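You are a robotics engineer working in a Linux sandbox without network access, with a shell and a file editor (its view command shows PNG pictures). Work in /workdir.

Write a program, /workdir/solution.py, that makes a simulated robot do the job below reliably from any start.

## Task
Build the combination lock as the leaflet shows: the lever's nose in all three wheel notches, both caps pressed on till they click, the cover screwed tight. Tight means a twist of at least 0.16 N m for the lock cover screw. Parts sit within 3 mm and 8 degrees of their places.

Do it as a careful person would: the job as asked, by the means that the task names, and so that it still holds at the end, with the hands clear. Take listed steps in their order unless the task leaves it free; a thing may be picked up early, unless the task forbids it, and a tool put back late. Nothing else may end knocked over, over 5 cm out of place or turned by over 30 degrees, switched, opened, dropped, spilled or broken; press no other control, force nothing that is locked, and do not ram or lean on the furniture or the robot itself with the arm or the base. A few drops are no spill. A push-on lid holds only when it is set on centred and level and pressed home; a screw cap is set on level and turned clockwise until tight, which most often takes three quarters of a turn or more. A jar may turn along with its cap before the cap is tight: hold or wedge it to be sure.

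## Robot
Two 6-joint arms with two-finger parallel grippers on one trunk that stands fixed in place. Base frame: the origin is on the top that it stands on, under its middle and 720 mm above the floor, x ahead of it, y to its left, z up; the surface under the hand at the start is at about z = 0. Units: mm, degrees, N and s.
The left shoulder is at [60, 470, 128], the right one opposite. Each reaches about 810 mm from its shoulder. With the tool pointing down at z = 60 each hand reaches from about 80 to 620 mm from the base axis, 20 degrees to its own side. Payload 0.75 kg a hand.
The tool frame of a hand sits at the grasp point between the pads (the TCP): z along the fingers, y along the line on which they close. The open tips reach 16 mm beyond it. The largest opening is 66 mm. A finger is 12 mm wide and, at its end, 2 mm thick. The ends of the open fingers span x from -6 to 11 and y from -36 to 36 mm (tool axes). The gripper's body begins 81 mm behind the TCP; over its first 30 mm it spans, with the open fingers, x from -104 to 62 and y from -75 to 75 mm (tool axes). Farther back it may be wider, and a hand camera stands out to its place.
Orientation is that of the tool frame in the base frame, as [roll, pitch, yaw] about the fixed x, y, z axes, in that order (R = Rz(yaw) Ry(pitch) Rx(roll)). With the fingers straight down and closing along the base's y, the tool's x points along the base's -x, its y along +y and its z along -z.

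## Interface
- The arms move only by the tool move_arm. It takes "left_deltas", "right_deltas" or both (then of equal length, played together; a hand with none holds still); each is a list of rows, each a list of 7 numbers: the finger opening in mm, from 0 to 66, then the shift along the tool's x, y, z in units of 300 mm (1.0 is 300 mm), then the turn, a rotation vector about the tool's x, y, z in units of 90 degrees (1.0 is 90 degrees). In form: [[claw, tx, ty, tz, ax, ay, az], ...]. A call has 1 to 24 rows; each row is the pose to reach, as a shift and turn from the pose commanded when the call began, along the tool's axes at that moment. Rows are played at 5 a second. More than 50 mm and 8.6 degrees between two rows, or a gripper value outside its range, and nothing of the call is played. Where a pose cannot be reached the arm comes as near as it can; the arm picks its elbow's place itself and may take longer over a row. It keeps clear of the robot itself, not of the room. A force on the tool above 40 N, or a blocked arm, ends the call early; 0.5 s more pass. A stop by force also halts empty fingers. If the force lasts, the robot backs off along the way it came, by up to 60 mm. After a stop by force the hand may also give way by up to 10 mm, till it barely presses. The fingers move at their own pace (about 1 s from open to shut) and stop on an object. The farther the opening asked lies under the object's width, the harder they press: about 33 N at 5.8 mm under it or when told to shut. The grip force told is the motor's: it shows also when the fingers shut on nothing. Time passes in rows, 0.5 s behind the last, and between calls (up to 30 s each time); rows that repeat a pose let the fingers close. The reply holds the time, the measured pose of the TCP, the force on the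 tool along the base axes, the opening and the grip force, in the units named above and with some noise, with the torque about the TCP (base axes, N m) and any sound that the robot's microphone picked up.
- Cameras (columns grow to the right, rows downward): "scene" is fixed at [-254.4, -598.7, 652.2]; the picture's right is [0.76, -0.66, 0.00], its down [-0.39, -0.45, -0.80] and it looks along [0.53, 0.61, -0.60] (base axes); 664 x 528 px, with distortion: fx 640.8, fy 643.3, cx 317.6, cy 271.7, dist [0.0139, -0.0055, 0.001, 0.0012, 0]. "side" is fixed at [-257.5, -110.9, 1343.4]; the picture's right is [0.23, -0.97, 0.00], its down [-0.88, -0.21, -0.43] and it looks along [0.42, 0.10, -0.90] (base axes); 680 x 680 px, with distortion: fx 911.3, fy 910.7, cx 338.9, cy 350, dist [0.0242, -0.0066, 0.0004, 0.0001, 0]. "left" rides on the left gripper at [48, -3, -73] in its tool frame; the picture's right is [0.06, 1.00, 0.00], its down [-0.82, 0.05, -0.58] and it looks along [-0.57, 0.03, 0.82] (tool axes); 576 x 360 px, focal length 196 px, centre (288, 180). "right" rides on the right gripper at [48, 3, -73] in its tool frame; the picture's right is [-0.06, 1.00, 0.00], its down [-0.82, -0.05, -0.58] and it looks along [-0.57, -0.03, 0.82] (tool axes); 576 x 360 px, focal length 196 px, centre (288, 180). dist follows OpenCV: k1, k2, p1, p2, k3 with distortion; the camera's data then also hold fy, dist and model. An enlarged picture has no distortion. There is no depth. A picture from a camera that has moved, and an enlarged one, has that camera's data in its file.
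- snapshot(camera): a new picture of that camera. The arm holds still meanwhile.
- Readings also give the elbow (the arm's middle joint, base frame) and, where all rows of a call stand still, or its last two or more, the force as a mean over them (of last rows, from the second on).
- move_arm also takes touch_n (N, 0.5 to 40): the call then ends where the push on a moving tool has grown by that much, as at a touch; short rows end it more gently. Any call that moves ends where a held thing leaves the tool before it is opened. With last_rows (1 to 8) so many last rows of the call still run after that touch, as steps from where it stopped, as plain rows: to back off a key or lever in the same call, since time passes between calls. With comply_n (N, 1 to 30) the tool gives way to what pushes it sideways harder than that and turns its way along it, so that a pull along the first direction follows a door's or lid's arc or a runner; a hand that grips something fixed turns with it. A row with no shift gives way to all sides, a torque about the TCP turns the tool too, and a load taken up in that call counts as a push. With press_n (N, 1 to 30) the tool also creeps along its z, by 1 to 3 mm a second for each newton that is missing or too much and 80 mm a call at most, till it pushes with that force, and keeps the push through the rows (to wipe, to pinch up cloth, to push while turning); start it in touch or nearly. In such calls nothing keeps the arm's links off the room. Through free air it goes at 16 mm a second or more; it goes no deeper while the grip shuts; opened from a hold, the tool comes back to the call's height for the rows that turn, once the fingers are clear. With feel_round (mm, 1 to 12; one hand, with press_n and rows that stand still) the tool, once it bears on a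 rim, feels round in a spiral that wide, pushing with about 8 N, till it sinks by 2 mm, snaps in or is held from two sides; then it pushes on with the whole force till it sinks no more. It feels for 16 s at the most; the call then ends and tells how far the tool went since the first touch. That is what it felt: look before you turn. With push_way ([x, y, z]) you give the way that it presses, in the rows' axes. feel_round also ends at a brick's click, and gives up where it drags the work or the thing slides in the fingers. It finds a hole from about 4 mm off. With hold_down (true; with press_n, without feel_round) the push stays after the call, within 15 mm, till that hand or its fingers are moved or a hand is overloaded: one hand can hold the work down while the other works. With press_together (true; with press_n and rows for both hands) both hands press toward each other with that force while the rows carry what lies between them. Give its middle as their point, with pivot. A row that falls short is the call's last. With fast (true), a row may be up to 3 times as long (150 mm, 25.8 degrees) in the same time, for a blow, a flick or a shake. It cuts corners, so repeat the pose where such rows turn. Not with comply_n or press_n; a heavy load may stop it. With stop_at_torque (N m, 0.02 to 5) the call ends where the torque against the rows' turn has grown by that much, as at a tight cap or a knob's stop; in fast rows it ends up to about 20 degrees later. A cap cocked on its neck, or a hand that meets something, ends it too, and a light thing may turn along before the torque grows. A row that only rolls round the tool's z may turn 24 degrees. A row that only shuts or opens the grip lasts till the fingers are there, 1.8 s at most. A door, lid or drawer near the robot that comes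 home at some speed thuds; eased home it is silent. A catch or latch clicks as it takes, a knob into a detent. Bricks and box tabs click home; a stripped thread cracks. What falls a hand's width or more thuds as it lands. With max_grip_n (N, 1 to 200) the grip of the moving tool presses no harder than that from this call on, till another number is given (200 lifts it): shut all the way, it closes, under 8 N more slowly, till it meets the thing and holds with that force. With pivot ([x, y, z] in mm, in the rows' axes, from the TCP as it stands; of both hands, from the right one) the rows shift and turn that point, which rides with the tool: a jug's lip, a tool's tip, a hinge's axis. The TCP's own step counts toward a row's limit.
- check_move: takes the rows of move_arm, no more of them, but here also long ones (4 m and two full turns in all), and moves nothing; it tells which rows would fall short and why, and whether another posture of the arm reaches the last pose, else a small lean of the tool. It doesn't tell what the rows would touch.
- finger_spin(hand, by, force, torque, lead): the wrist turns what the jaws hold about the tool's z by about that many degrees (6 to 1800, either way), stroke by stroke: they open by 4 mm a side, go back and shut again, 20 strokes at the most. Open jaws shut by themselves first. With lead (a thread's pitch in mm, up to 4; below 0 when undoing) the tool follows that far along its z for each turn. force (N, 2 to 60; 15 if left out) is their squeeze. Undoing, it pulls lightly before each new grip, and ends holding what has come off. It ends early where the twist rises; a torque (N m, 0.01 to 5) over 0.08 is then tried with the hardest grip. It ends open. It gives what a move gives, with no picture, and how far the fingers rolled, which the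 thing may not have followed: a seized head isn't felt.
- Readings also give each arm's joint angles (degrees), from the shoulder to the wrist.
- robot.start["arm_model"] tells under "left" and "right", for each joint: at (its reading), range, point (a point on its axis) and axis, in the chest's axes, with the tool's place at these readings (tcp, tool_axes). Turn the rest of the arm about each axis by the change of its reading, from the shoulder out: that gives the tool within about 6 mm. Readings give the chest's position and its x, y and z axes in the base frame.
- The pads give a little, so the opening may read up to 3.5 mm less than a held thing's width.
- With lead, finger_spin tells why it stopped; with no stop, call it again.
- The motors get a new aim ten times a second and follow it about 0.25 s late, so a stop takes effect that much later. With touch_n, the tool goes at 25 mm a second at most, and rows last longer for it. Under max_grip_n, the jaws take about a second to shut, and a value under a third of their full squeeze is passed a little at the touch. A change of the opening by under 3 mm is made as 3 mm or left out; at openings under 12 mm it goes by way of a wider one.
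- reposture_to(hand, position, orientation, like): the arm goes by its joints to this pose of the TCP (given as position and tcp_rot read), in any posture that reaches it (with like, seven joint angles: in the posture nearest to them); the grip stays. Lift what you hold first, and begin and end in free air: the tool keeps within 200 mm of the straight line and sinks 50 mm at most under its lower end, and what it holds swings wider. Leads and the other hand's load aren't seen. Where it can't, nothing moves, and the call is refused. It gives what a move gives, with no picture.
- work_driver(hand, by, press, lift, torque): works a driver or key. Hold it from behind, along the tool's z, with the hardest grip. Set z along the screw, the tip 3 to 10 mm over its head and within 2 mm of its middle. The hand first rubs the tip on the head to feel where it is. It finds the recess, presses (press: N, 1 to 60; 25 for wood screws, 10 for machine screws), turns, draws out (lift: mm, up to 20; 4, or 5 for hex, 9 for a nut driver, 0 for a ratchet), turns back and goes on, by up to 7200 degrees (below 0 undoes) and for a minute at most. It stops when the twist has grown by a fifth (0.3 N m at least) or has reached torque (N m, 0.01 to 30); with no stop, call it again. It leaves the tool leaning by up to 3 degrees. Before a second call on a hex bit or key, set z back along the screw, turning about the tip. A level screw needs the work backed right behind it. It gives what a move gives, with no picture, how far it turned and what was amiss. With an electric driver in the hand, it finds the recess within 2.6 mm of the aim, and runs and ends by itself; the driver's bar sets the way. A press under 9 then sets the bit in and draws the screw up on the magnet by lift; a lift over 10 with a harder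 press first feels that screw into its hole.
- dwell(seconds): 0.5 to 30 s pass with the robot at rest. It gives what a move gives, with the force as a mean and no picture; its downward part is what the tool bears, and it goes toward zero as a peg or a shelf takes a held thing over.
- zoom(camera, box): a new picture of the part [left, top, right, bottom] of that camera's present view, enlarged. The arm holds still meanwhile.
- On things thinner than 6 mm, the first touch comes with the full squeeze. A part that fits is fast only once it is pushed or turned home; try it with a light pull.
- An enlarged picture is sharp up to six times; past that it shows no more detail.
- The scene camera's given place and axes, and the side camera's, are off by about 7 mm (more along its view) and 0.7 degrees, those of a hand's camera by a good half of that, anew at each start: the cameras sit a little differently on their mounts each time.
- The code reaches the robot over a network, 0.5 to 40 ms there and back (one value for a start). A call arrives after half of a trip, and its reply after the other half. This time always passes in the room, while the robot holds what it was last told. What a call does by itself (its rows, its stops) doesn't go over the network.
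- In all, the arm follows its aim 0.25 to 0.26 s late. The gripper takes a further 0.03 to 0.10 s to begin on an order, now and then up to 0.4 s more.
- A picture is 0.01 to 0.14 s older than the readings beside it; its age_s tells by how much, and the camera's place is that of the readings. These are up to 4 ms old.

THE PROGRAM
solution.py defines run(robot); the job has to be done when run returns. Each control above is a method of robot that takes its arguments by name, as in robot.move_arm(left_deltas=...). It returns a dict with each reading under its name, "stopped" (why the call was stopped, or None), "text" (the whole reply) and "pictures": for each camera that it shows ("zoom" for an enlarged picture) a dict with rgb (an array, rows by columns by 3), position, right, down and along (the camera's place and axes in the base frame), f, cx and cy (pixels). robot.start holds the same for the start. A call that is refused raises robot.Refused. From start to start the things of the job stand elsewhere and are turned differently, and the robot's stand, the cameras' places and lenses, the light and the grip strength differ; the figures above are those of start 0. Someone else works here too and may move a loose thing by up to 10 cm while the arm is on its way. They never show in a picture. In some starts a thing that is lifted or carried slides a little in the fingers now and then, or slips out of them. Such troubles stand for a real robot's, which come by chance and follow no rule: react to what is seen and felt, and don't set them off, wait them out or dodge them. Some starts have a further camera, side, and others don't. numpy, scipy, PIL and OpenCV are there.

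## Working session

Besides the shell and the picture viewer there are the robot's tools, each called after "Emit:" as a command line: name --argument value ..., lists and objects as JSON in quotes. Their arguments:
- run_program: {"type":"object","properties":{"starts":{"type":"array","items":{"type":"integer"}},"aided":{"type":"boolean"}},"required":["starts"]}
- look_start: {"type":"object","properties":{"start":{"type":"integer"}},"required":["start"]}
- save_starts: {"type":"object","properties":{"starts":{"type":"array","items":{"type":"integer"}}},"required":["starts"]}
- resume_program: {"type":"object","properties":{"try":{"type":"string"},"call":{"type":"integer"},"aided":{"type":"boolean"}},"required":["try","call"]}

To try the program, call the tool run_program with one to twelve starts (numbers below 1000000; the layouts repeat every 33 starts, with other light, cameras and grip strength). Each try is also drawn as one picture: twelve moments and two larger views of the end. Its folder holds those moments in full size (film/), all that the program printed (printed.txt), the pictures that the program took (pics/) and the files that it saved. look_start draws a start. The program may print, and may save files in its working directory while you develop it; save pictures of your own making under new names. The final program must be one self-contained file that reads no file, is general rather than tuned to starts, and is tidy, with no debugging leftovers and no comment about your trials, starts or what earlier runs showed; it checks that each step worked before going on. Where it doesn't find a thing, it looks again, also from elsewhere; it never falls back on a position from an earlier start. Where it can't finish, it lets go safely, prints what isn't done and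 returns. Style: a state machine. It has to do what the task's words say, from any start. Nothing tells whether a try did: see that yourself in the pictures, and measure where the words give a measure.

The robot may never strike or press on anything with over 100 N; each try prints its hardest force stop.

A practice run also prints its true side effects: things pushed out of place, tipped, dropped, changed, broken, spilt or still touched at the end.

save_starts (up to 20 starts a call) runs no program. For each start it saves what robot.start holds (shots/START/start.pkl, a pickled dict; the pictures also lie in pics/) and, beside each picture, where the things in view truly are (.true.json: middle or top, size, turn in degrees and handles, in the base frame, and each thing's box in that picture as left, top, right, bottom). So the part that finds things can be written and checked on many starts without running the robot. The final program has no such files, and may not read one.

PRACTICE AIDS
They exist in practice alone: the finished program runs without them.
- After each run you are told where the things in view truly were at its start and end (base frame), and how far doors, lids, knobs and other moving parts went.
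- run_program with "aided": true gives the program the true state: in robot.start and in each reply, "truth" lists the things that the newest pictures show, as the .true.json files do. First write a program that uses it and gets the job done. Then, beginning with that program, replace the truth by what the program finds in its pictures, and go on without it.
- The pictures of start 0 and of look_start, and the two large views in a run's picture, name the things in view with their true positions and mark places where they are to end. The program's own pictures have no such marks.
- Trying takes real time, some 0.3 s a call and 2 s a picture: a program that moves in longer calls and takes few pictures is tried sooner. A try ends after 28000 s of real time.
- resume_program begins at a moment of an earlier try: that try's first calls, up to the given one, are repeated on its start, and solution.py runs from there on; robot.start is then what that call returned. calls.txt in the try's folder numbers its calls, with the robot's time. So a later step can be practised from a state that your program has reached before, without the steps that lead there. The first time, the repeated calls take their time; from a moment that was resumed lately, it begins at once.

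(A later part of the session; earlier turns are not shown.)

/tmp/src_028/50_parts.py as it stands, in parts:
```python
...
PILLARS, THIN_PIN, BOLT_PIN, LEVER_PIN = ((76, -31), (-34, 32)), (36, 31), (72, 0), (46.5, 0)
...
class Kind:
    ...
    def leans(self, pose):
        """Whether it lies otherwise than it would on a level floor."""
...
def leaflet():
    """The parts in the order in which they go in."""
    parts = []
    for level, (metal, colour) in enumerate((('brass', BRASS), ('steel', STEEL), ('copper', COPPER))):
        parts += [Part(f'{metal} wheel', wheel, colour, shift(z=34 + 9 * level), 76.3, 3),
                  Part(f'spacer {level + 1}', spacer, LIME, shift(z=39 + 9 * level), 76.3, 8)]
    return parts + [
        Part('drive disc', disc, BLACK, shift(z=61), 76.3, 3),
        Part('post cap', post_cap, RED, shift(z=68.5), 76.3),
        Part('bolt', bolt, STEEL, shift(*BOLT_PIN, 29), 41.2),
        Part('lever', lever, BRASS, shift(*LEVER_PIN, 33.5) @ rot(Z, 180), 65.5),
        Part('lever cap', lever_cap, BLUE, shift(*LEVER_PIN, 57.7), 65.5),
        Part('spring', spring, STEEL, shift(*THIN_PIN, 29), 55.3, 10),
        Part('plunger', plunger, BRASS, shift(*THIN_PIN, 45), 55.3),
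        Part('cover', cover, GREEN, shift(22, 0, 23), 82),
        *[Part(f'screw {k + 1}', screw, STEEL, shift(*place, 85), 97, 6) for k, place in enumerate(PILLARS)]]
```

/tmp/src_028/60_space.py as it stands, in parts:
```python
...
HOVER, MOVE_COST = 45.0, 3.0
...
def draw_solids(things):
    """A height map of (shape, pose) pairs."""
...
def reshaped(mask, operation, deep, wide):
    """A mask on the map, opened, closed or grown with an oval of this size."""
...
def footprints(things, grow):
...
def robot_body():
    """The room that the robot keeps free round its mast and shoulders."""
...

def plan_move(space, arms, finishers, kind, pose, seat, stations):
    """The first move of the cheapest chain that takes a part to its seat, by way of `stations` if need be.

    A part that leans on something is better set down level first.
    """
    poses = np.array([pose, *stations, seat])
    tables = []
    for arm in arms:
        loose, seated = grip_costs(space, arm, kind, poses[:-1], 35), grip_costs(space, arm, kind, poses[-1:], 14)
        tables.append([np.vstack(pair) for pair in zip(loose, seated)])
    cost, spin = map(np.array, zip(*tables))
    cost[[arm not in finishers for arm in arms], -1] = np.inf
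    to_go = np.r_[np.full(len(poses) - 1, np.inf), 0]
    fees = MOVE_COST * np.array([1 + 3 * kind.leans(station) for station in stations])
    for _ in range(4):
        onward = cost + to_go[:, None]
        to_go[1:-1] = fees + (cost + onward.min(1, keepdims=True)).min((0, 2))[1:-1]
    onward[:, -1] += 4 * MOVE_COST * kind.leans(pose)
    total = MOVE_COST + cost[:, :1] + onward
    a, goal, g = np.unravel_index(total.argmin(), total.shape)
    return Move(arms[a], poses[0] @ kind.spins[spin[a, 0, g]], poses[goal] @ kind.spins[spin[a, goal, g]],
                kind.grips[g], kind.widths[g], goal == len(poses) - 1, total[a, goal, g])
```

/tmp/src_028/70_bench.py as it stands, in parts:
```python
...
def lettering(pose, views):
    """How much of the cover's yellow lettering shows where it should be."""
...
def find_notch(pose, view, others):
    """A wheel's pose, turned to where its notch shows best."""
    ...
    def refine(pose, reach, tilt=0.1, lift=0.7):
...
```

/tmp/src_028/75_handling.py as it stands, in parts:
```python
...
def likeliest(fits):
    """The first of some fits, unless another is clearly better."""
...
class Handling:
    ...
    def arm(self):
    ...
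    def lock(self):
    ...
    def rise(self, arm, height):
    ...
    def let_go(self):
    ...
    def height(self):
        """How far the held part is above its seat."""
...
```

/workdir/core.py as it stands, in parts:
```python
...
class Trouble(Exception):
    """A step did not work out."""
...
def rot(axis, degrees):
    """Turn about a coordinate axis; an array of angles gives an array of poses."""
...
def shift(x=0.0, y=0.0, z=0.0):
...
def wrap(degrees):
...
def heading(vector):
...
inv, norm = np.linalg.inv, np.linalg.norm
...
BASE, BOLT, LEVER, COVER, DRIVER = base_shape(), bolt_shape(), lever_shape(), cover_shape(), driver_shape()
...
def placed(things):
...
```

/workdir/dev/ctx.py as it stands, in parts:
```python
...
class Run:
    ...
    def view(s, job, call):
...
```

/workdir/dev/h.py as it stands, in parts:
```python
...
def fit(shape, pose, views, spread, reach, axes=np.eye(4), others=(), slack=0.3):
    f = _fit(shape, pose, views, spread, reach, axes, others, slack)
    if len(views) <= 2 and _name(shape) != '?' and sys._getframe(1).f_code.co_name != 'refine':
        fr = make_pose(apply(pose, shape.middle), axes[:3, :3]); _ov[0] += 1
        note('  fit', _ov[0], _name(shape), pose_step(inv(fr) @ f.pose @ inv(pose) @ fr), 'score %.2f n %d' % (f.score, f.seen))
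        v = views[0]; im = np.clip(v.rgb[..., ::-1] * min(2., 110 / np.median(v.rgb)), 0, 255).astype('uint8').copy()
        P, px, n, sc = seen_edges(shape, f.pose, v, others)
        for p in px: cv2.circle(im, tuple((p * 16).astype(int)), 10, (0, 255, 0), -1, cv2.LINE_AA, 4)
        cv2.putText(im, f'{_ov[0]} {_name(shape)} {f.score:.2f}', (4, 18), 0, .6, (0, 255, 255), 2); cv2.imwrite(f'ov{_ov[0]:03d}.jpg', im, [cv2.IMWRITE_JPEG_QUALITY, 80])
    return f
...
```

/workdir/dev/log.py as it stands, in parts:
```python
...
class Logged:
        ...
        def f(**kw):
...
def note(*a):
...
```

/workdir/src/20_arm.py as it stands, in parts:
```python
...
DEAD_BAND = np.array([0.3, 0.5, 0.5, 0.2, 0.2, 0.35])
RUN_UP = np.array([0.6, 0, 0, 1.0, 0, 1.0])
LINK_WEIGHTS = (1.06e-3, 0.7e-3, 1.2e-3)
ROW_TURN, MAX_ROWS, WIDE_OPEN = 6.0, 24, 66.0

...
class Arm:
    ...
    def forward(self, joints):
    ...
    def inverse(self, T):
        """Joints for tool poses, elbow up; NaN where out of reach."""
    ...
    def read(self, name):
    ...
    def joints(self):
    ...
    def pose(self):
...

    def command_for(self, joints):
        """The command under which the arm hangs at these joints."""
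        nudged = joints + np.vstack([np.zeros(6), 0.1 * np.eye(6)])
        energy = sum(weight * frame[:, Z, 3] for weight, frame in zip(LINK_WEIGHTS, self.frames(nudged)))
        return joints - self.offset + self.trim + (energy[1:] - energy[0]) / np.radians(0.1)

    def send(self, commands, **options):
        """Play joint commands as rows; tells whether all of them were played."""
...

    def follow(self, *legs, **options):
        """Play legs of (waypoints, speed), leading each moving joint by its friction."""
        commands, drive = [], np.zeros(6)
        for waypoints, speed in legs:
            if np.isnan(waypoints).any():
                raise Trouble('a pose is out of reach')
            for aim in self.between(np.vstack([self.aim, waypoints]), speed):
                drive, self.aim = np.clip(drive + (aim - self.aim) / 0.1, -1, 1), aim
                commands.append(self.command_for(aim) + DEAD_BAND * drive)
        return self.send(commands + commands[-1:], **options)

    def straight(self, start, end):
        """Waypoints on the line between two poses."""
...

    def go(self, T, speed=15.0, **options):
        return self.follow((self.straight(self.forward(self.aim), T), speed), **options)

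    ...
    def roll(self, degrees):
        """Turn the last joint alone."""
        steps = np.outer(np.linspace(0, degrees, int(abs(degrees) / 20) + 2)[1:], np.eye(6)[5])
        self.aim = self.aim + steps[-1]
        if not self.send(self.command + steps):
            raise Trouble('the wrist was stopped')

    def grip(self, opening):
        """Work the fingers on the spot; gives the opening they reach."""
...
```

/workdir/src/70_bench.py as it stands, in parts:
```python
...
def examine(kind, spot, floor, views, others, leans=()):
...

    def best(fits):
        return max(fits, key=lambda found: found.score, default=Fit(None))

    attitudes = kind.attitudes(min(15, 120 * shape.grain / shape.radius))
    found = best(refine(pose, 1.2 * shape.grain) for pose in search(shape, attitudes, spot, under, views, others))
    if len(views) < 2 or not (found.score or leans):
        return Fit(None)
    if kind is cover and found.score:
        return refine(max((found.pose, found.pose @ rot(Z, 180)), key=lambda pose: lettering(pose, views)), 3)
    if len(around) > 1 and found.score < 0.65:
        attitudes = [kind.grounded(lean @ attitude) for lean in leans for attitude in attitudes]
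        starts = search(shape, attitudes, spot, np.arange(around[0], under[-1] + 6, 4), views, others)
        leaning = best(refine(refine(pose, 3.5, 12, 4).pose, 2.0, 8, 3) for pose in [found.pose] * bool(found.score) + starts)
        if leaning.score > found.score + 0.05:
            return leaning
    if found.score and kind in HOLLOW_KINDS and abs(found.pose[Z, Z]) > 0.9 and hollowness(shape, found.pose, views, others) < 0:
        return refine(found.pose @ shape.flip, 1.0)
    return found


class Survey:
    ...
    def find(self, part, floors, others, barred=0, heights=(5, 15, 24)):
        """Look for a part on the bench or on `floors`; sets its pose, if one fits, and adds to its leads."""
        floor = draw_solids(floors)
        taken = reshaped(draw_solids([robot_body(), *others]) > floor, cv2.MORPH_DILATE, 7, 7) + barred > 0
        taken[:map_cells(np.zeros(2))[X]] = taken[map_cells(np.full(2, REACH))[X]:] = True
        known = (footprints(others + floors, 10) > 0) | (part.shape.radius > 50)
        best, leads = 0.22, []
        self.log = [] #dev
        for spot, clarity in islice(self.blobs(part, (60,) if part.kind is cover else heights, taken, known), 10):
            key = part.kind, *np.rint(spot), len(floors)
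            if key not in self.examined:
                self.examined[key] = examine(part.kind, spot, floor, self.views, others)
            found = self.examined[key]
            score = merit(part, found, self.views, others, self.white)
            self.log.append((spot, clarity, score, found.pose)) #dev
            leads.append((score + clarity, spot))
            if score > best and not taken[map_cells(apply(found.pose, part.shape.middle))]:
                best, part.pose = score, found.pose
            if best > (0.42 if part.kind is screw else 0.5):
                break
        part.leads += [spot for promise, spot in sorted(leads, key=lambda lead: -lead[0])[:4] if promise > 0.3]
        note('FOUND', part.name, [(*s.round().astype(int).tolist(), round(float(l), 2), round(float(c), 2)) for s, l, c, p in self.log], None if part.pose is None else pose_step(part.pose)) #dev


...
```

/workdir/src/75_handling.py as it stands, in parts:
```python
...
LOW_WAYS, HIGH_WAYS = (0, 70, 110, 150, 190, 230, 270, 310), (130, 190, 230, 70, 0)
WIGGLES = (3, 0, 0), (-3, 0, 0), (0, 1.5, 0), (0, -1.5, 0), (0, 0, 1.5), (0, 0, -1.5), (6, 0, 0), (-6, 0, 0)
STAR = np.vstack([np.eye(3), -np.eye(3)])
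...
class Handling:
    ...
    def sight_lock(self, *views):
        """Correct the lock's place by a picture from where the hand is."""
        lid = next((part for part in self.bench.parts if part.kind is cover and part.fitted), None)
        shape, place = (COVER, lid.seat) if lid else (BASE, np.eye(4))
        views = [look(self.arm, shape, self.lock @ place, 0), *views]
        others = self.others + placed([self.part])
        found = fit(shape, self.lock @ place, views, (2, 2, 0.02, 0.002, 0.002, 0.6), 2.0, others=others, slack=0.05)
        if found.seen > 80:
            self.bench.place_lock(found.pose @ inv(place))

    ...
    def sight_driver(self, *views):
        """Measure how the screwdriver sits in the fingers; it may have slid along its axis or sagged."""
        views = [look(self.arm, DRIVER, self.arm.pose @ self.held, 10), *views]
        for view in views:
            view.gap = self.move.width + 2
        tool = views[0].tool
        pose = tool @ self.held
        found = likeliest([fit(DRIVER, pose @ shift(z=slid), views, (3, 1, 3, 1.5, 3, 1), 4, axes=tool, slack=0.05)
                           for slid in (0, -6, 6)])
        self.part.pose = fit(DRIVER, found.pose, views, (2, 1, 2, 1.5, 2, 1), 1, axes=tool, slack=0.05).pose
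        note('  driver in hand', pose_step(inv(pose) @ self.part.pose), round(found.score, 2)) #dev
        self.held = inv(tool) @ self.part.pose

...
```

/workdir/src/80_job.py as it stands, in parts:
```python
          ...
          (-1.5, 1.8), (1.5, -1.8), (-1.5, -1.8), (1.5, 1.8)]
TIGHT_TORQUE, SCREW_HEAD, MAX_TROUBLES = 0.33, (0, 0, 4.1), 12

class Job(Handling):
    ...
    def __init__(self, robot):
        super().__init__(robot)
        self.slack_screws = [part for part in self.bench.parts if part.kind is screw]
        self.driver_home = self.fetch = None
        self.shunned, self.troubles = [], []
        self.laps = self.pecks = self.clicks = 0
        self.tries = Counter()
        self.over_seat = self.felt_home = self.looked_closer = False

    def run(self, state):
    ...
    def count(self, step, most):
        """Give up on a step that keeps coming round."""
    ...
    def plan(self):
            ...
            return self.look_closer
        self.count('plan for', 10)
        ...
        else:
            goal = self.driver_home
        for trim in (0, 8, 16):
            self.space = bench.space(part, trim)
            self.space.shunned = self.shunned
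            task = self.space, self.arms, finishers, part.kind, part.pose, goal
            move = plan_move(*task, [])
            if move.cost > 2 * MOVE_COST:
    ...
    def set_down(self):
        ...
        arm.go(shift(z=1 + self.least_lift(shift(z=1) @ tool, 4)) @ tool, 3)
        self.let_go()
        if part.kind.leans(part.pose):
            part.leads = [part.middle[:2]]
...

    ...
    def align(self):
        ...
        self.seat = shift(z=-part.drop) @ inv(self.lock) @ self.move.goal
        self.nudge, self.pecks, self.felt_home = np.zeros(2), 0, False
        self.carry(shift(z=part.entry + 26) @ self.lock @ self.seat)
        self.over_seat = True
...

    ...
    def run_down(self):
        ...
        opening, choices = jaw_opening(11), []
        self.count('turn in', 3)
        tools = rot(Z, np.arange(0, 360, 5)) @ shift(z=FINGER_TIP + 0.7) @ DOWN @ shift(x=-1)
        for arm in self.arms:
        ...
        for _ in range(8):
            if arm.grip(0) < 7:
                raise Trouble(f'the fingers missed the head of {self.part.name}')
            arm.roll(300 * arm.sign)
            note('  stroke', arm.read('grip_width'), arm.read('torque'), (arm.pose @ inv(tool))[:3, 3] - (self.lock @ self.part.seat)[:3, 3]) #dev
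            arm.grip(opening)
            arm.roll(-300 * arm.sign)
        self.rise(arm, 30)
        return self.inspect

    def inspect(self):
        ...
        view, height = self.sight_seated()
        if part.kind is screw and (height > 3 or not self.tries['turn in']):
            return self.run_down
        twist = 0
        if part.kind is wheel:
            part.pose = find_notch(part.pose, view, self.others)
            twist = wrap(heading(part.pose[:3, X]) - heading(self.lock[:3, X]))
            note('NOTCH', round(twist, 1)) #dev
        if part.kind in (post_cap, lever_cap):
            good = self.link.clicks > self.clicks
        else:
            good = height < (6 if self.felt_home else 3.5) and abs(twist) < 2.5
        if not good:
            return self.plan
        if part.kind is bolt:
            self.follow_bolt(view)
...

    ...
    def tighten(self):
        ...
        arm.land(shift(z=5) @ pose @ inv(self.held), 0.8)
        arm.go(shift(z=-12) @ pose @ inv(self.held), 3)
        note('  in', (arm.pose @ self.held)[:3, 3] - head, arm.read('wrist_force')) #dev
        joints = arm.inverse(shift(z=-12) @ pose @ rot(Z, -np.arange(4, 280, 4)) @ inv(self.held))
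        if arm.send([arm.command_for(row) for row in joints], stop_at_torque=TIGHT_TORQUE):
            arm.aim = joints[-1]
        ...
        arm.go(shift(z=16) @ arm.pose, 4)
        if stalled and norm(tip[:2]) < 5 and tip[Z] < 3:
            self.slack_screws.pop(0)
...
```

```bash
cd /workdir && cat > /tmp/e1.py <<'E'
from dev.ed import sub, cut
sub('src/20_arm.py',
("LINK_WEIGHTS = (1.06e-3, 0.7e-3, 1.2e-3)\n",
 "GIVE, LINK_WEIGHTS = 0.19e-3, np.array([5.6, 3.7, 6.3])    # degrees per N mm; N at elbow, wrist and tool\n"),
('''    def command_for(self, joints):
        """The command under which the arm hangs at these joints."""
        nudged = joints + np.vstack([np.zeros(6), 0.1 * np.eye(6)])
        energy = sum(weight * frame[:, Z, 3] for weight, frame in zip(LINK_WEIGHTS, self.frames(nudged)))
        return joints - self.offset + self.trim + (energy[1:] - energy[0]) / np.radians(0.1)
''','''    def command_for(self, joints, push=0.0):
        """The command under which the soft arm hangs at these joints and pushes straight down."""
        frames = self.frames(joints + np.vstack([np.zeros(6), 0.1 * np.eye(6)]))
        energy = sum(weight * frame[:, Z, 3] for weight, frame in zip(LINK_WEIGHTS - (0, 0, push), frames))
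        return joints - self.offset + self.trim + GIVE * (energy[1:] - energy[0]) / np.radians(0.1)
'''),
("    def follow(self, *legs, **options):","    def follow(self, *legs, push=0.0):"),
("self.command_for(aim) + DEAD_BAND * drive","self.command_for(aim, push) + DEAD_BAND * drive"),
("return self.send(commands + commands[-1:], **options)","return self.send(commands + commands[-1:])"),
('''    def go(self, T, speed=15.0, **options):
        return self.follow((self.straight(self.forward(self.aim), T), speed), **options)''',
'''    def go(self, T, speed, push=0.0):
        return self.follow((self.straight(self.forward(self.aim), T), speed), push=push)'''),
('''        if not self.send(self.command + steps):
            raise Trouble('the wrist was stopped')
''','''        return self.send(self.command + steps)
'''))
sub('src/50_parts.py',("shift(*BOLT_PIN, 29), 41.2)","shift(*BOLT_PIN, 30), 41.2)"),("shift(*LEVER_PIN, 33.5)","shift(*LEVER_PIN, 35)"))
sub('src/60_space.py',
("def plan_move(space, arms, finishers, kind, pose, seat, stations):","def plan_move(space, arms, finishers, kind, pose, seat, awkward, stations):"),
("    A part that leans on something is better set down level first.","    A part that lies awkwardly is better set down first."),
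("4 * MOVE_COST * kind.leans(pose)","4 * MOVE_COST * awkward"))
sub('src/75_handling.py',
("WIGGLES = (3, 0, 0), (-3, 0, 0), (0, 1.5, 0), (0, -1.5, 0), (0, 0, 1.5), (0, 0, -1.5), (6, 0, 0), (-6, 0, 0)",
 "WIGGLES = [(3, 0, 0), (-3, 0, 0), (0, 1.5, 0), (0, -1.5, 0), (0, 0, 1.5), (0, 0, -1.5),\n           (6, 0, 0), (-6, 0, 0), (0, 0, 0)]"),
('''        found = fit(shape, self.lock @ place, views, (2, 2, 0.02, 0.002, 0.002, 0.6), 2.0, others=others, slack=0.05)
        if found.seen > 80:
''','''        found = likeliest([fit(shape, self.lock @ place, views, (reach, reach, 2, 0.002, 0.002, 0.6), reach,
                               others=others, slack=0.05) for reach in (2, 6)])
        if found.seen > 150 and found.score > 0.35:
'''),
("for slid in (0, -6, 6)])","for slid in (0, -6, 6, 12, 18)])"))
sub('src/70_bench.py',
('''    if kind is cover and found.score:
        return refine(max((found.pose, found.pose @ rot(Z, 180)), key=lambda pose: lettering(pose, views)), 3)
''',''),
('''            return leaning
    if found.score and kind in HOLLOW''','''            found = leaning
    if found.score and kind is cover:
        return refine(max((found.pose, found.pose @ rot(Z, 180)), key=lambda pose: lettering(pose, views)), 3)
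    if found.score and kind in HOLLOW'''),
('''        taken = reshaped(draw_solids([robot_body(), *others]) > floor, cv2.MORPH_DILATE, 7, 7) + barred > 0
''','''        beside = [(shape, pose) for shape, pose in others if not any(pose is place for _, place in floors)]
        taken = footprints([robot_body(), *beside], 3) + barred > 0
'''))
sub('src/80_job.py',
("TIGHT_TORQUE, SCREW_HEAD, MAX_TROUBLES = 0.33, (0, 0, 4.1), 12","TIGHT_TORQUE, DRIVER_PUSH, SCREW_HEAD, MAX_TROUBLES = 0.33, 13.0, (0, 0, 4.1), 12"),
('''            goal = self.driver_home
        for trim''','''            goal = self.driver_home
        hides_lock = part.kind is cover and norm(part.middle - bench.lock.middle) < 80
        for trim'''),
("part.kind, part.pose, goal\n","part.kind, part.pose, goal, hides_lock or part.kind.leans(part.pose)\n"),
("        self.nudge, self.pecks, self.felt_home = np.zeros(2), 0, False\n",
 "        self.nudge, self.pecks, self.rounds, self.felt_home = np.zeros(2), 0, 0, False\n"),
("self.laps = self.pecks = self.clicks = 0","self.laps = self.pecks = self.rounds = self.clicks = 0"),
('''                break
        self.felt_home''','''                break
        if self.height() > lowest + 10:
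            return self.peck
        self.felt_home'''),
("        self.count('turn in', 3)\n","        self.over_seat, self.rounds = True, self.rounds + 1\n"),
('''            if arm.grip(0) < 7:
                raise Trouble(f'the fingers missed the head of {self.part.name}')
            arm.roll(300 * arm.sign)
''','''            if arm.grip(0) < 7 or not arm.roll(300 * arm.sign):
                break   # the fingers have slid off the head, as they do once it is seated
'''),
('''        self.rise(arm, 30)
        return self.inspect''','''        self.let_go()
        return self.inspect'''),
('''        if part.kind is screw and (height > 3 or not self.tries['turn in']):
            return self.run_down
        twist = 0
        if part.kind is wheel:
            part.pose = find_notch(part.pose, view, self.others)
            twist = wrap(heading(part.pose[:3, X]) - heading(self.lock[:3, X]))
            note('NOTCH', round(twist, 1)) #dev
        if part.kind in (post_cap, lever_cap):
            good = self.link.clicks > self.clicks
        else:
            good = height < (6 if self.felt_home else 3.5) and abs(twist) < 2.5
        if not good:
            return self.plan
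''','''        if part.kind is screw and self.rounds < (3 if height > 3 else 1):
            return self.run_down
        if part.kind is wheel:
            part.pose = find_notch(part.pose, view, self.others)
        twist = 0 if part.kind.round else wrap(heading(part.pose[:3, X]) - heading((self.lock @ self.seat)[:3, X]))
        note('TWIST', round(twist, 1), 'height', round(height, 1), self.felt_home) #dev
        if part.kind in (post_cap, lever_cap):
            good = self.link.clicks > self.clicks
        else:
            good = height < (6 if self.felt_home or self.rounds else 3.5) and abs(twist) < (2.5 if part.kind is wheel else 4)
        if not good:
            part.pose = shift(z=-np.clip(height, 0, 2)) @ part.pose
            return self.plan
'''),
('''        arm.go(shift(z=-12) @ pose @ inv(self.held), 3)
''','''        arm.go(shift(z=-1) @ pose @ inv(self.held), 3)
        note('  on', (arm.pose @ self.held)[:3, 3] - head, arm.read('wrist_force')) #dev
        arm.go(shift(z=-3) @ pose @ inv(self.held), 1, DRIVER_PUSH)
'''),
("joints = arm.inverse(shift(z=-12) @ pose","joints = arm.inverse(shift(z=-3) @ pose"),
("arm.command_for(row) for row in joints","arm.command_for(row, DRIVER_PUSH) for row in joints"),
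("norm(tip[:2]) < 5 and","norm(tip[:2]) < 7 and"))
sub('dev/h.py',("if len(views) <= 2 and","if 0 < len(views) <= 2 and"))
E
./py /tmp/e1.py && grep -n "plan_move" dev/*.py | cut -c1-160; grep -n "\.go(" src/*.py | grep -v ", [0-9]" ; python3 build.py dev/log.py dev/h.py && cat dev/push.py | head -20
```

```text
dev/e10.py:38:        job.move = m = plan_move(job.space, [job.right], driver, part.pose, M, []); part.pose = m.start
2284 lines
"""last push of each insertion: target height + lag, z force; SEATED height"""
import sys,re,glob
for d in sys.argv[1:]:
    out=[]; part=''; last=None; arm=''; lockz=''
    for l in open(d+'/notes.txt'):
        m=re.search(r'PLAN (.*?) (left|right)',l)
        if m: part=m[1][:3]+m[1][-1]; arm=m[2][0]
        m=re.search(r'push (\S+) (\d+) \[(.*?)\] \[(.*?)\]',l)
        if m: last=(float(m[1])+float(m[3].split()[2]),float(m[1]),float(m[4].split(',')[2]))
        m=re.search(r'SEATED .*?\[(.*?)\]',l)
        if m and last: out.append(f'{part}/{arm} {last[0]:.1f}({last[1]:.0f},{last[2]:.0f}N) v{float(m[1].split()[2]):.1f}'); last=None
        m=re.search(r'FOUND lock base.*\[(.*?)\]$',l)
        if m: lockz=m[1].split()[2]
    print(d[5:],'z',lockz,' | '.join(out))
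```

```bash
cd /workdir && cat > /tmp/a4.py <<'E'
from dev.ctx import *
import sys
for s in map(int,sys.argv[1:]):
    R=Run(f'028_start{s}'); out=[]
    for n in R.states:
        st=[l for k,l in R.notes if k==n and l.startswith('== inspect')]
        if not st: continue
        job=R.job(n); part=job.part; part.pose=job.lock@job.seat
        if R.L[n+1][0]!='zoom' or R.L[n+2][0]!='zoom': continue
        views=[R.view(job,n+2),R.view(job,n+1)]
        lid=next((p for p in job.bench.parts if p.kind is cover and p.fitted),None)
        shape,place=(COVER,lid.seat) if lid else (BASE,np.eye(4))
        others=job.others+placed([part])
        F=[fit(shape,job.lock@place,views,(r,r,2,.002,.002,.6),r,others=others,slack=.05) for r in (2,6)]
        d=[(f.pose@inv(place))[:3,3]-job.lock[:3,3] for f in F]
        print(s,n,part.name[:9].ljust(9),job.arm.side[0],'n',F[0].seen,'%.2f %.2f'%(F[0].score,F[1].score),d[0].round(1),d[1].round(1) if norm(d[0]-d[1])>.4 else '')
E
(./py -W ignore /tmp/a4.py 3 9 > /tmp/o1 & ./py -W ignore /tmp/a4.py 16 1 > /tmp/o2; wait); cat /tmp/o1 /tmp/o2
```

```text
3 124 brass whe l n 895 0.58 0.57 [-0.1  0.2  3.3] 
3 149 brass whe l n 872 0.57 0.57 [-0.3 -0.1  3.2] 
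3 171 spacer 1  l n 623 0.54 0.54 [-0.4  0.2  2.4] 
3 201 steel whe l n 918 0.57 0.58 [-0.7  0.1  3.1] 
3 329 steel whe l n 775 0.55 0.55 [0.1 0.4 2.1] 
3 351 spacer 2  l n 540 0.55 0.56 [-0.1  0.4  1.8] 
3 379 copper wh l n 928 0.59 0.59 [-0.5  0.6  2.3] 
3 400 copper wh l n 933 0.57 0.58 [-0.4  0.5  2.5] 
3 429 spacer 3  l n 542 0.54 0.55 [-0.1  0.5  0.9] [-0.2  0.6  1.3]
3 449 drive dis l n 740 0.58 0.58 [-0.5  0.9  2.2] 
3 482 post cap  l n 463 0.63 0.63 [-0.7  0.7  2.6] 
3 660 bolt      l n 649 0.60 0.60 [ 0.3 -0.2  1.5] 
3 685 lever     r n 428 0.66 0.66 [ 0.1 -0.1 -0.5] 
3 708 lever cap r n 528 0.70 0.70 [ 0.   0.2 -0.6] 
3 782 spring    l n 509 0.59 0.59 [0.1 0.  0.4] 
3 811 plunger   r n 426 0.72 0.72 [ 0.4  0.  -0.3] 
3 868 cover     l n 95 0.77 0.75 [ 0.4 -2.5  1.1] [ 0.3 10.7  0.7]
3 911 cover     l n 270 0.52 0.52 [ 0.3 -0.9  1.1] 
9 114 brass whe l n 916 0.64 0.64 [-0.1  0.  -0.8] 
9 136 spacer 1  l n 638 0.61 0.61 [ 0.3 -0.1 -0.5] 
9 157 steel whe l n 941 0.64 0.64 [ 0.1 -0.1 -0.8] 
9 178 spacer 2  l n 553 0.66 0.66 [-0.  -0.1 -0.9] 
9 197 copper wh l n 968 0.63 0.63 [ 0.1 -0.2 -0.6] 
9 217 spacer 3  l n 520 0.67 0.67 [ 0.   0.  -0.5] 
9 234 drive dis l n 751 0.64 0.64 [-0.2 -0.4 -0.5] 
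9 267 post cap  r n 566 0.59 0.59 [ 0.  -0.2  1. ] 
9 287 bolt      r n 704 0.65 0.65 [0.1 0.3 0.7] 
9 328 lever     r n 482 0.63 0.63 [ 0.  -0.   0.8] 
9 362 lever     r n 510 0.63 0.63 [-0.3 -0.2  0.9] 
9 408 lever     r n 622 0.61 0.61 [-0.  -0.   0.7] 
9 432 lever cap r n 635 0.60 0.60 [0.5 0.2 0.9] 
9 453 spring    r n 499 0.59 0.60 [0.1 0.  0.4] 
9 471 plunger   l n 434 0.67 0.67 [ 0.3 -0.4 -0.9] 
9 503 cover     l n 70 0.68 0.68 [-0.2 -0.2  0. ] 
9 582 screw 1   r n 147 0.62 0.62 [0.6 0.8 2.7] 
9 651 screw 2   l n 220 0.62 0.62 [0.6 1.1 1.7] 
16 114 brass whe l n 922 0.62 0.62 [ 0.  -0.1 -0.1] 
16 135 spacer 1  l n 636 0.58 0.58 [0.1 0.4 0.1] 
16 158 steel whe l n 779 0.62 0.62 [ 0.2 -0.1 -0.2] 
16 176 spacer 2  l n 585 0.60 0.60 [-0.1  0.1  0.4] 
16 196 copper wh l n 965 0.61 0.61 [-0.2 -0.1  0.2] 
16 213 spacer 3  l n 530 0.63 0.63 [0.1 0.3 0. ] 
16 233 drive dis l n 753 0.63 0.63 [ 0.3 -0.3  0.4] 
16 254 post cap  l n 452 0.66 0.66 [-0.1  0.3 -0. ] 
16 271 bolt      l n 587 0.65 0.65 [ 0.   0.2 -0.2] 
16 293 lever     l n 492 0.66 0.66 [-0.2 -0.1  0.1] 
16 463 lever cap l n 622 0.63 0.63 [0.1 0.3 0.4] 
16 483 spring    l n 480 0.64 0.64 [-0.3  0.1  0. ] 
16 500 plunger   l n 460 0.64 0.64 [-0.1 -0.2 -0.2] 
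16 526 cover     l n 162 0.80 0.80 [-0.  -0.3  0.7] 
16 599 screw 1   l n 193 0.68 0.68 [-0.4 -0.4  2.4] 
16 675 screw 2   l n 229 0.63 0.63 [ 0.8 -0.5  2.3] 
1 114 brass whe l n 920 0.66 0.66 [-0.1 -0.2 -1.3] 
1 136 spacer 1  l n 638 0.62 0.62 [ 0.3 -0.2 -1.4] 
1 157 steel whe l n 944 0.65 0.65 [ 0.1 -0.2 -1.3] 
1 177 spacer 2  l n 550 0.67 0.67 [ 0.2 -0.1 -1.1] 
1 198 copper wh l n 966 0.63 0.62 [ 0.1  0.2 -1.3] 
1 215 spacer 3  l n 550 0.67 0.67 [-0.1  0.1 -0.9] 
1 232 drive dis l n 639 0.68 0.68 [ 0.1  0.1 -1. ] 
1 284 post cap  l n 459 0.68 0.68 [ 0.1 -0.2 -1.2] 
1 304 bolt      r n 559 0.63 0.62 [ 0.1 -0.1 -1. ] 
1 446 lever     l n 400 0.62 0.63 [-0.1 -0.1 -1.6] 
1 536 lever     r n 486 0.68 0.68 [ 0.1 -0.2 -0.1] 
1 555 lever cap r n 563 0.64 0.64 [ 0.4 -0.4 -0.2] 
1 575 spring    r n 444 0.64 0.65 [ 0.1  0.2 -0.5] 
1 596 plunger   r n 505 0.64 0.64 [ 0.1  0.3 -0.7] 
1 627 cover     l n 187 0.77 0.77 [ 0.2  0.1 -0.9] 
1 689 screw 1   r n 113 0.70 0.70 [1.1 1.9 1.5] 
1 774 screw 2   l n 290 0.72 0.72 [-0.1  0.1  0.6] 
```

```bash
cd /workdir && for s in 1 3 8 9 16 19 20 22; do echo "-- $s"; sed -n '/== plan cover/,/== plan screw 1/p' runs/028_start$s/notes.txt | grep -E "HELD|push|wiggle|SEATED|PECK" | awk '/push/{l=$0; next} {if(l)print l; l=""; print}' | cut -c1-130 | head -12; done
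```

```text
-- 1
[613]   HELD [ 0.13  0.06  0.42  0.08 -0.24 -0.09] [0.67, 0.64, 0.38]
[625]   push 0.0 0 [ 0.38 -0.57  2.97] [0.8, -0.4, -0.9] 27.6
[629] SEATED cover [-0.28  0.23  0.9  -0.24  0.58  0.07] [0.72, 0.72, 0.72]
-- 3
[827]   HELD [ 0.47 -0.13  0.56 -0.09 -0.38 -0.13] [0.62, 0.6, 0.35]
[832]   push 54.0 0 [-1.14 -0.41  3.81] [3.7, -6.1, 5.8] 27.9
[834]   HELD [ 1.02 -0.21  0.23 -0.52 -3.93 -2.05] [0.59, 0.39, 0.38]
[834]   PECK [ 1.3 -0. ]
[841]   push 49.0 4 [-5.48 -2.41  6.87] [2.2, -6.0, 13.6] 28.1
[842]   wiggle 3 0 0 4.928280685561376 [4.0, -8.8, 3.5]
[843]   wiggle -3 0 0 5.488864560735607 [-8.1, 11.2, -1.1]
[844]   wiggle 0 1.5 0 4.894425099083165 [5.5, -8.2, 6.0]
[845]   wiggle 0 -1.5 0 4.992065260380755 [4.4, -10.6, 4.9]
[846]   wiggle 0 0 1.5 4.576049065313725 [-8.6, 9.9, -1.7]
[847]   wiggle 0 0 -1.5 4.613698404534958 [6.1, -6.5, 3.6]
[848]   wiggle 6 0 0 -5.334992879667652 [8.8, -11.8, -1.1]
-- 8
[467]   HELD [ 0.23  0.13  0.31 -0.1  -0.51 -0.24] [0.55, 0.51, 0.31]
[484]   push 0.0 4 [ 0.31 -0.48  1.24] [0.7, -2.5, 5.1] 27.7
[488] SEATED cover [-0.91  0.48  1.62 -0.11 -0.18  0.1 ] [0.66, 0.66, 0.65]
-- 9
[487]   HELD [-0.53  0.12  0.39  0.12  0.14 -0.09] [0.68, 0.67, 0.32]
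[501]   push 0.0 0 [ 0.22 -0.03  2.7 ] [-0.3, -0.9, -0.1] 27.7
[505] SEATED cover [0.1  0.11 1.18 0.01 0.31 0.15] [0.67, 0.66, 0.66]
-- 16
[515]   HELD [ 0.14  0.21 -0.01  0.14 -0.17 -0.07] [0.62, 0.57, 0.26]
[524]   push 0.0 0 [ 0.27 -0.38  1.65] [2.7, -2.7, 9.9] 26.8
[528] SEATED cover [ 0.52  0.09  2.64 -0.05 -0.17  0.  ] [0.69, 0.69, 0.69]
-- 19
[436]   HELD [-0.23 -0.09  0.1   0.08 -0.16 -0.35] [0.63, 0.6, 0.36]
[451]   push 0.0 4 [ 0.69 -0.7   2.09] [-0.3, -0.7, 3.2] 27.8
[455] SEATED cover [ 0.7   0.47  2.5  -0.22  0.06  0.12] [0.68, 0.68, 0.68]
-- 20
[410]   HELD [ 0.12 -0.09  0.27 -0.02  0.05  0.29] [0.67, 0.65, 0.27]
[428]   push 0.0 4 [0.61 0.23 1.57] [0.2, 0.5, -0.2] 26.9
[432] SEATED cover [-0.19  0.16  1.17 -0.06  0.43  0.06] [0.68, 0.68, 0.68]
-- 22
[446]   HELD [ 0.41  0.03 -0.   -0.06 -0.2   0.21] [0.67, 0.64, 0.26]
[456]   push 23.1 4 [ 0.14 -0.03  4.41] [0.2, -1.4, -0.4] 27.7
[457]   wiggle 3 0 0 9.86041967248238 [-5.1, 10.7, -5.7]
[458]   wiggle -3 0 0 3.89967485661926 [5.5, -12.9, -3.8]
[459]   wiggle 0 1.5 0 9.862143114144914 [-5.9, 10.9, -5.9]
[460]   wiggle 0 -1.5 0 3.2654930057613463 [4.6, -10.7, -5.0]
[461]   wiggle 0 0 1.5 8.653158506040956 [-4.7, 9.9, -6.0]
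[462]   wiggle 0 0 -1.5 5.663916316296525 [5.4, -10.1, -2.7]
[463]   wiggle 6 0 0 10.036120595553982 [-5.6, 10.4, -6.6]
[464]   wiggle -6 0 0 3.0616826035549742 [4.8, -12.3, -4.0]
[468] SEATED cover [-0.22 -0.15  2.94  0.45  0.15  0.05] [0.67, 0.67, 0.67]
```

```bash
cd /workdir && for s in 22 1 8 20; do echo "-- $s"; sed -n '/== align cover/,/== inspect cover/p' runs/028_start$s/notes.txt | grep -E "land|push" | cut -c1-130 | head -24; done
```

```text
-- 22
[445]   land [-0.72 -0.57 -9.64] [ 0.1   0.76  0.65  0.02 -0.55  0.17]
[447]   land [-0.27  0.04 -3.46] [ 0.    0.46 -0.07  0.06  0.19 -0.31]
[448]   land [ 0.52 -0.15 -1.36] [-0.09  0.32 -0.27  0.09  0.21  0.16]
[449]   land [ 0.31 -0.74 -0.18] [-0.08  0.3  -0.47  0.2   0.28 -0.25]
[450]   land [-0.57 -0.16 -1.55] [ 0.05  0.02  0.27  0.04 -0.24  0.12]
[451]   push 54.0 0 [-0.84 -0.29  1.15] [5.3, -10.6, -1.8] 27.7
[452]   push 47.1 0 [-0.41  0.08 -0.49] [4.5, -9.0, -1.8] 27.7
[453]   push 39.1 0 [-0.39 -0.16  1.11] [2.9, -7.0, -3.0] 27.7
[454]   push 31.1 0 [-0.18 -0.39  2.8 ] [3.5, -5.1, -1.8] 27.7
[455]   push 23.1 0 [ 0.03 -0.12  6.92] [1.8, -1.7, 0.0] 27.7
[456]   push 23.1 4 [ 0.14 -0.03  4.41] [0.2, -1.4, -0.4] 27.7
-- 1
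[612]   land [ -0.29   0.24 -10.74] [-0.07  0.71  0.91  0.21 -0.76 -0.1 ]
[614]   land [-0.15 -0.48  2.74] [-0.    0.06 -0.63  0.1   0.57  0.05]
[615]   land [-0.27  0.73 -0.45] [-0.04 -0.12  0.26  0.09 -0.09  0.36]
[616]   land [-0.05  0.03  1.43] [-0.03 -0.15 -0.05  0.09  0.04 -0.19]
[617]   land [-0.55  0.35  1.61] [ 0.09 -0.2   0.03 -0.11  0.1   0.14]
[618]   push 54.0 0 [-0.02  0.2   1.49] [0.4, -1.7, 0.2] 27.6
[619]   push 47.5 0 [0.01 0.14 1.89] [0.6, -1.0, -1.1] 27.6
[620]   push 39.5 0 [0.04 0.19 2.1 ] [0.8, -1.5, 0.2] 27.6
[621]   push 31.5 0 [ 0.08 -0.07  2.92] [0.4, -0.1, -0.2] 27.6
[622]   push 23.5 0 [ 0.23 -0.41  2.82] [0.1, -1.2, -0.4] 27.6
[623]   push 15.5 0 [ 0.38 -0.57  2.75] [1.1, -0.8, -0.4] 27.6
[624]   push 7.5 0 [ 0.03 -0.32  2.16] [0.9, -0.4, 0.3] 27.6
[625]   push 0.0 0 [ 0.38 -0.57  2.97] [0.8, -0.4, -0.9] 27.6
-- 8
[466]   land [ 0.45  0.34 -9.26] [ 0.02  0.74  0.64 -0.22 -0.5   0.08]
[468]   land [-0.03  0.23 -1.52] [-0.06  0.27 -0.1   0.12  0.23  0.08]
[469]   land [-0.82  0.04  1.41] [ 0.07 -0.02 -0.22  0.04  0.33  0.14]
[470]   land [ 0.28 -0.64  0.83] [ 0.01 -0.13  0.01 -0.02 -0.23  0.06]
[471]   land [ 0.86 -0.04  1.35] [-0.07 -0.09 -0.13 -0.05  0.02 -0.02]
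[472]   push 54.0 0 [0.1  1.01 1.59] [-1.8, 4.9, -3.2] 27.7
[473]   push 47.6 0 [0.4  0.31 2.24] [0.4, -2.9, -0.6] 27.7
[474]   push 39.6 0 [0.18 0.48 3.05] [0.3, -1.6, -0.5] 27.7
[475]   push 39.6 4 [ 0.05  0.96 -0.95] [0.6, -0.9, -0.4] 27.7
[476]   push 31.6 0 [0.27 0.26 3.45] [0.7, -1.8, 0.2] 27.7
[477]   push 31.6 4 [ 0.27  0.35 -0.35] [0.6, -0.9, -0.5] 27.7
[478]   push 23.6 0 [-0.15  0.84  3.65] [0.1, -0.7, -0.3] 27.7
[479]   push 23.6 4 [ 0.06  0.63 -0.83] [0.0, -2.3, -0.6] 27.7
[480]   push 15.6 0 [-0.05  0.83  3.07] [0.4, -1.5, -0.4] 27.7
[481]   push 15.6 4 [ 0.06  0.62 -0.63] [0.5, -0.9, -0.5] 27.7
[482]   push 7.6 0 [0.17 0.51 2.87] [0.7, -1.3, -0.9] 27.7
[483]   push 0.0 0 [0.3  0.02 3.16] [1.1, -1.4, 0.1] 27.7
[484]   push 0.0 4 [ 0.31 -0.48  1.24] [0.7, -2.5, 5.1] 27.7
-- 20
[409]   land [-1.23  0.05 -9.59] [0.06 1.03 0.2  0.17 0.16 0.16]
[411]   land [-0.58  0.03 -3.03] [ 0.11  0.02  0.57 -0.1  -0.5   0.01]
[412]   land [ 0.22  0.23 -1.33] [-0.03  0.04  0.2  -0.   -0.17  0.11]
[413]   land [-0.08  0.04  1.37] [ 0.01 -0.15 -0.02 -0.01  0.01  0.08]
[414]   land [-0.07 -0.36  1.77] [ 0.05 -0.14 -0.11 -0.05  0.01  0.1 ]
[415]   push 54.0 0 [-0.07 -0.18  1.98] [2.8, -6.1, -1.8] 26.9
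[416]   push 48.0 0 [-0.17  0.01  2.21] [2.7, -5.9, -1.3] 26.9
[417]   push 40.0 0 [0.04 0.2  4.81] [-1.2, 2.6, -2.6] 26.9
[418]   push 40.0 4 [ 0.55 -0.3   1.81] [-0.1, -1.8, -0.6] 26.9
[419]   push 32.0 0 [0.05 0.09 5.41] [0.2, -2.3, -0.3] 26.9
[420]   push 32.0 4 [ 0.56 -0.62  2.01] [0.0, -0.4, 0.1] 26.9
[421]   push 24.0 0 [ 0.16 -0.12  6.11] [0.6, -2.3, 0.4] 26.9
[422]   push 24.0 4 [ 0.58 -0.73  0.91] [1.4, -1.3, -0.6] 26.9
[423]   push 16.0 0 [ 0.68 -0.83  6.31] [0.5, -1.1, 0.3] 26.9
[424]   push 16.0 4 [ 0.59 -0.34  2.21] [0.3, -1.0, -0.5] 26.9
[425]   push 8.0 0 [ 0.29 -0.05  6.01] [0.8, -1.5, -0.5] 26.9
[426]   push 8.0 4 [ 0.5  -0.46  1.31] [0.3, -1.7, -0.9] 26.9
[427]   push 0.0 0 [0.4  0.13 5.67] [2.1, -2.5, 1.4] 26.9
[428]   push 0.0 4 [0.61 0.23 1.57] [0.2, 0.5, -0.2] 26.9
```

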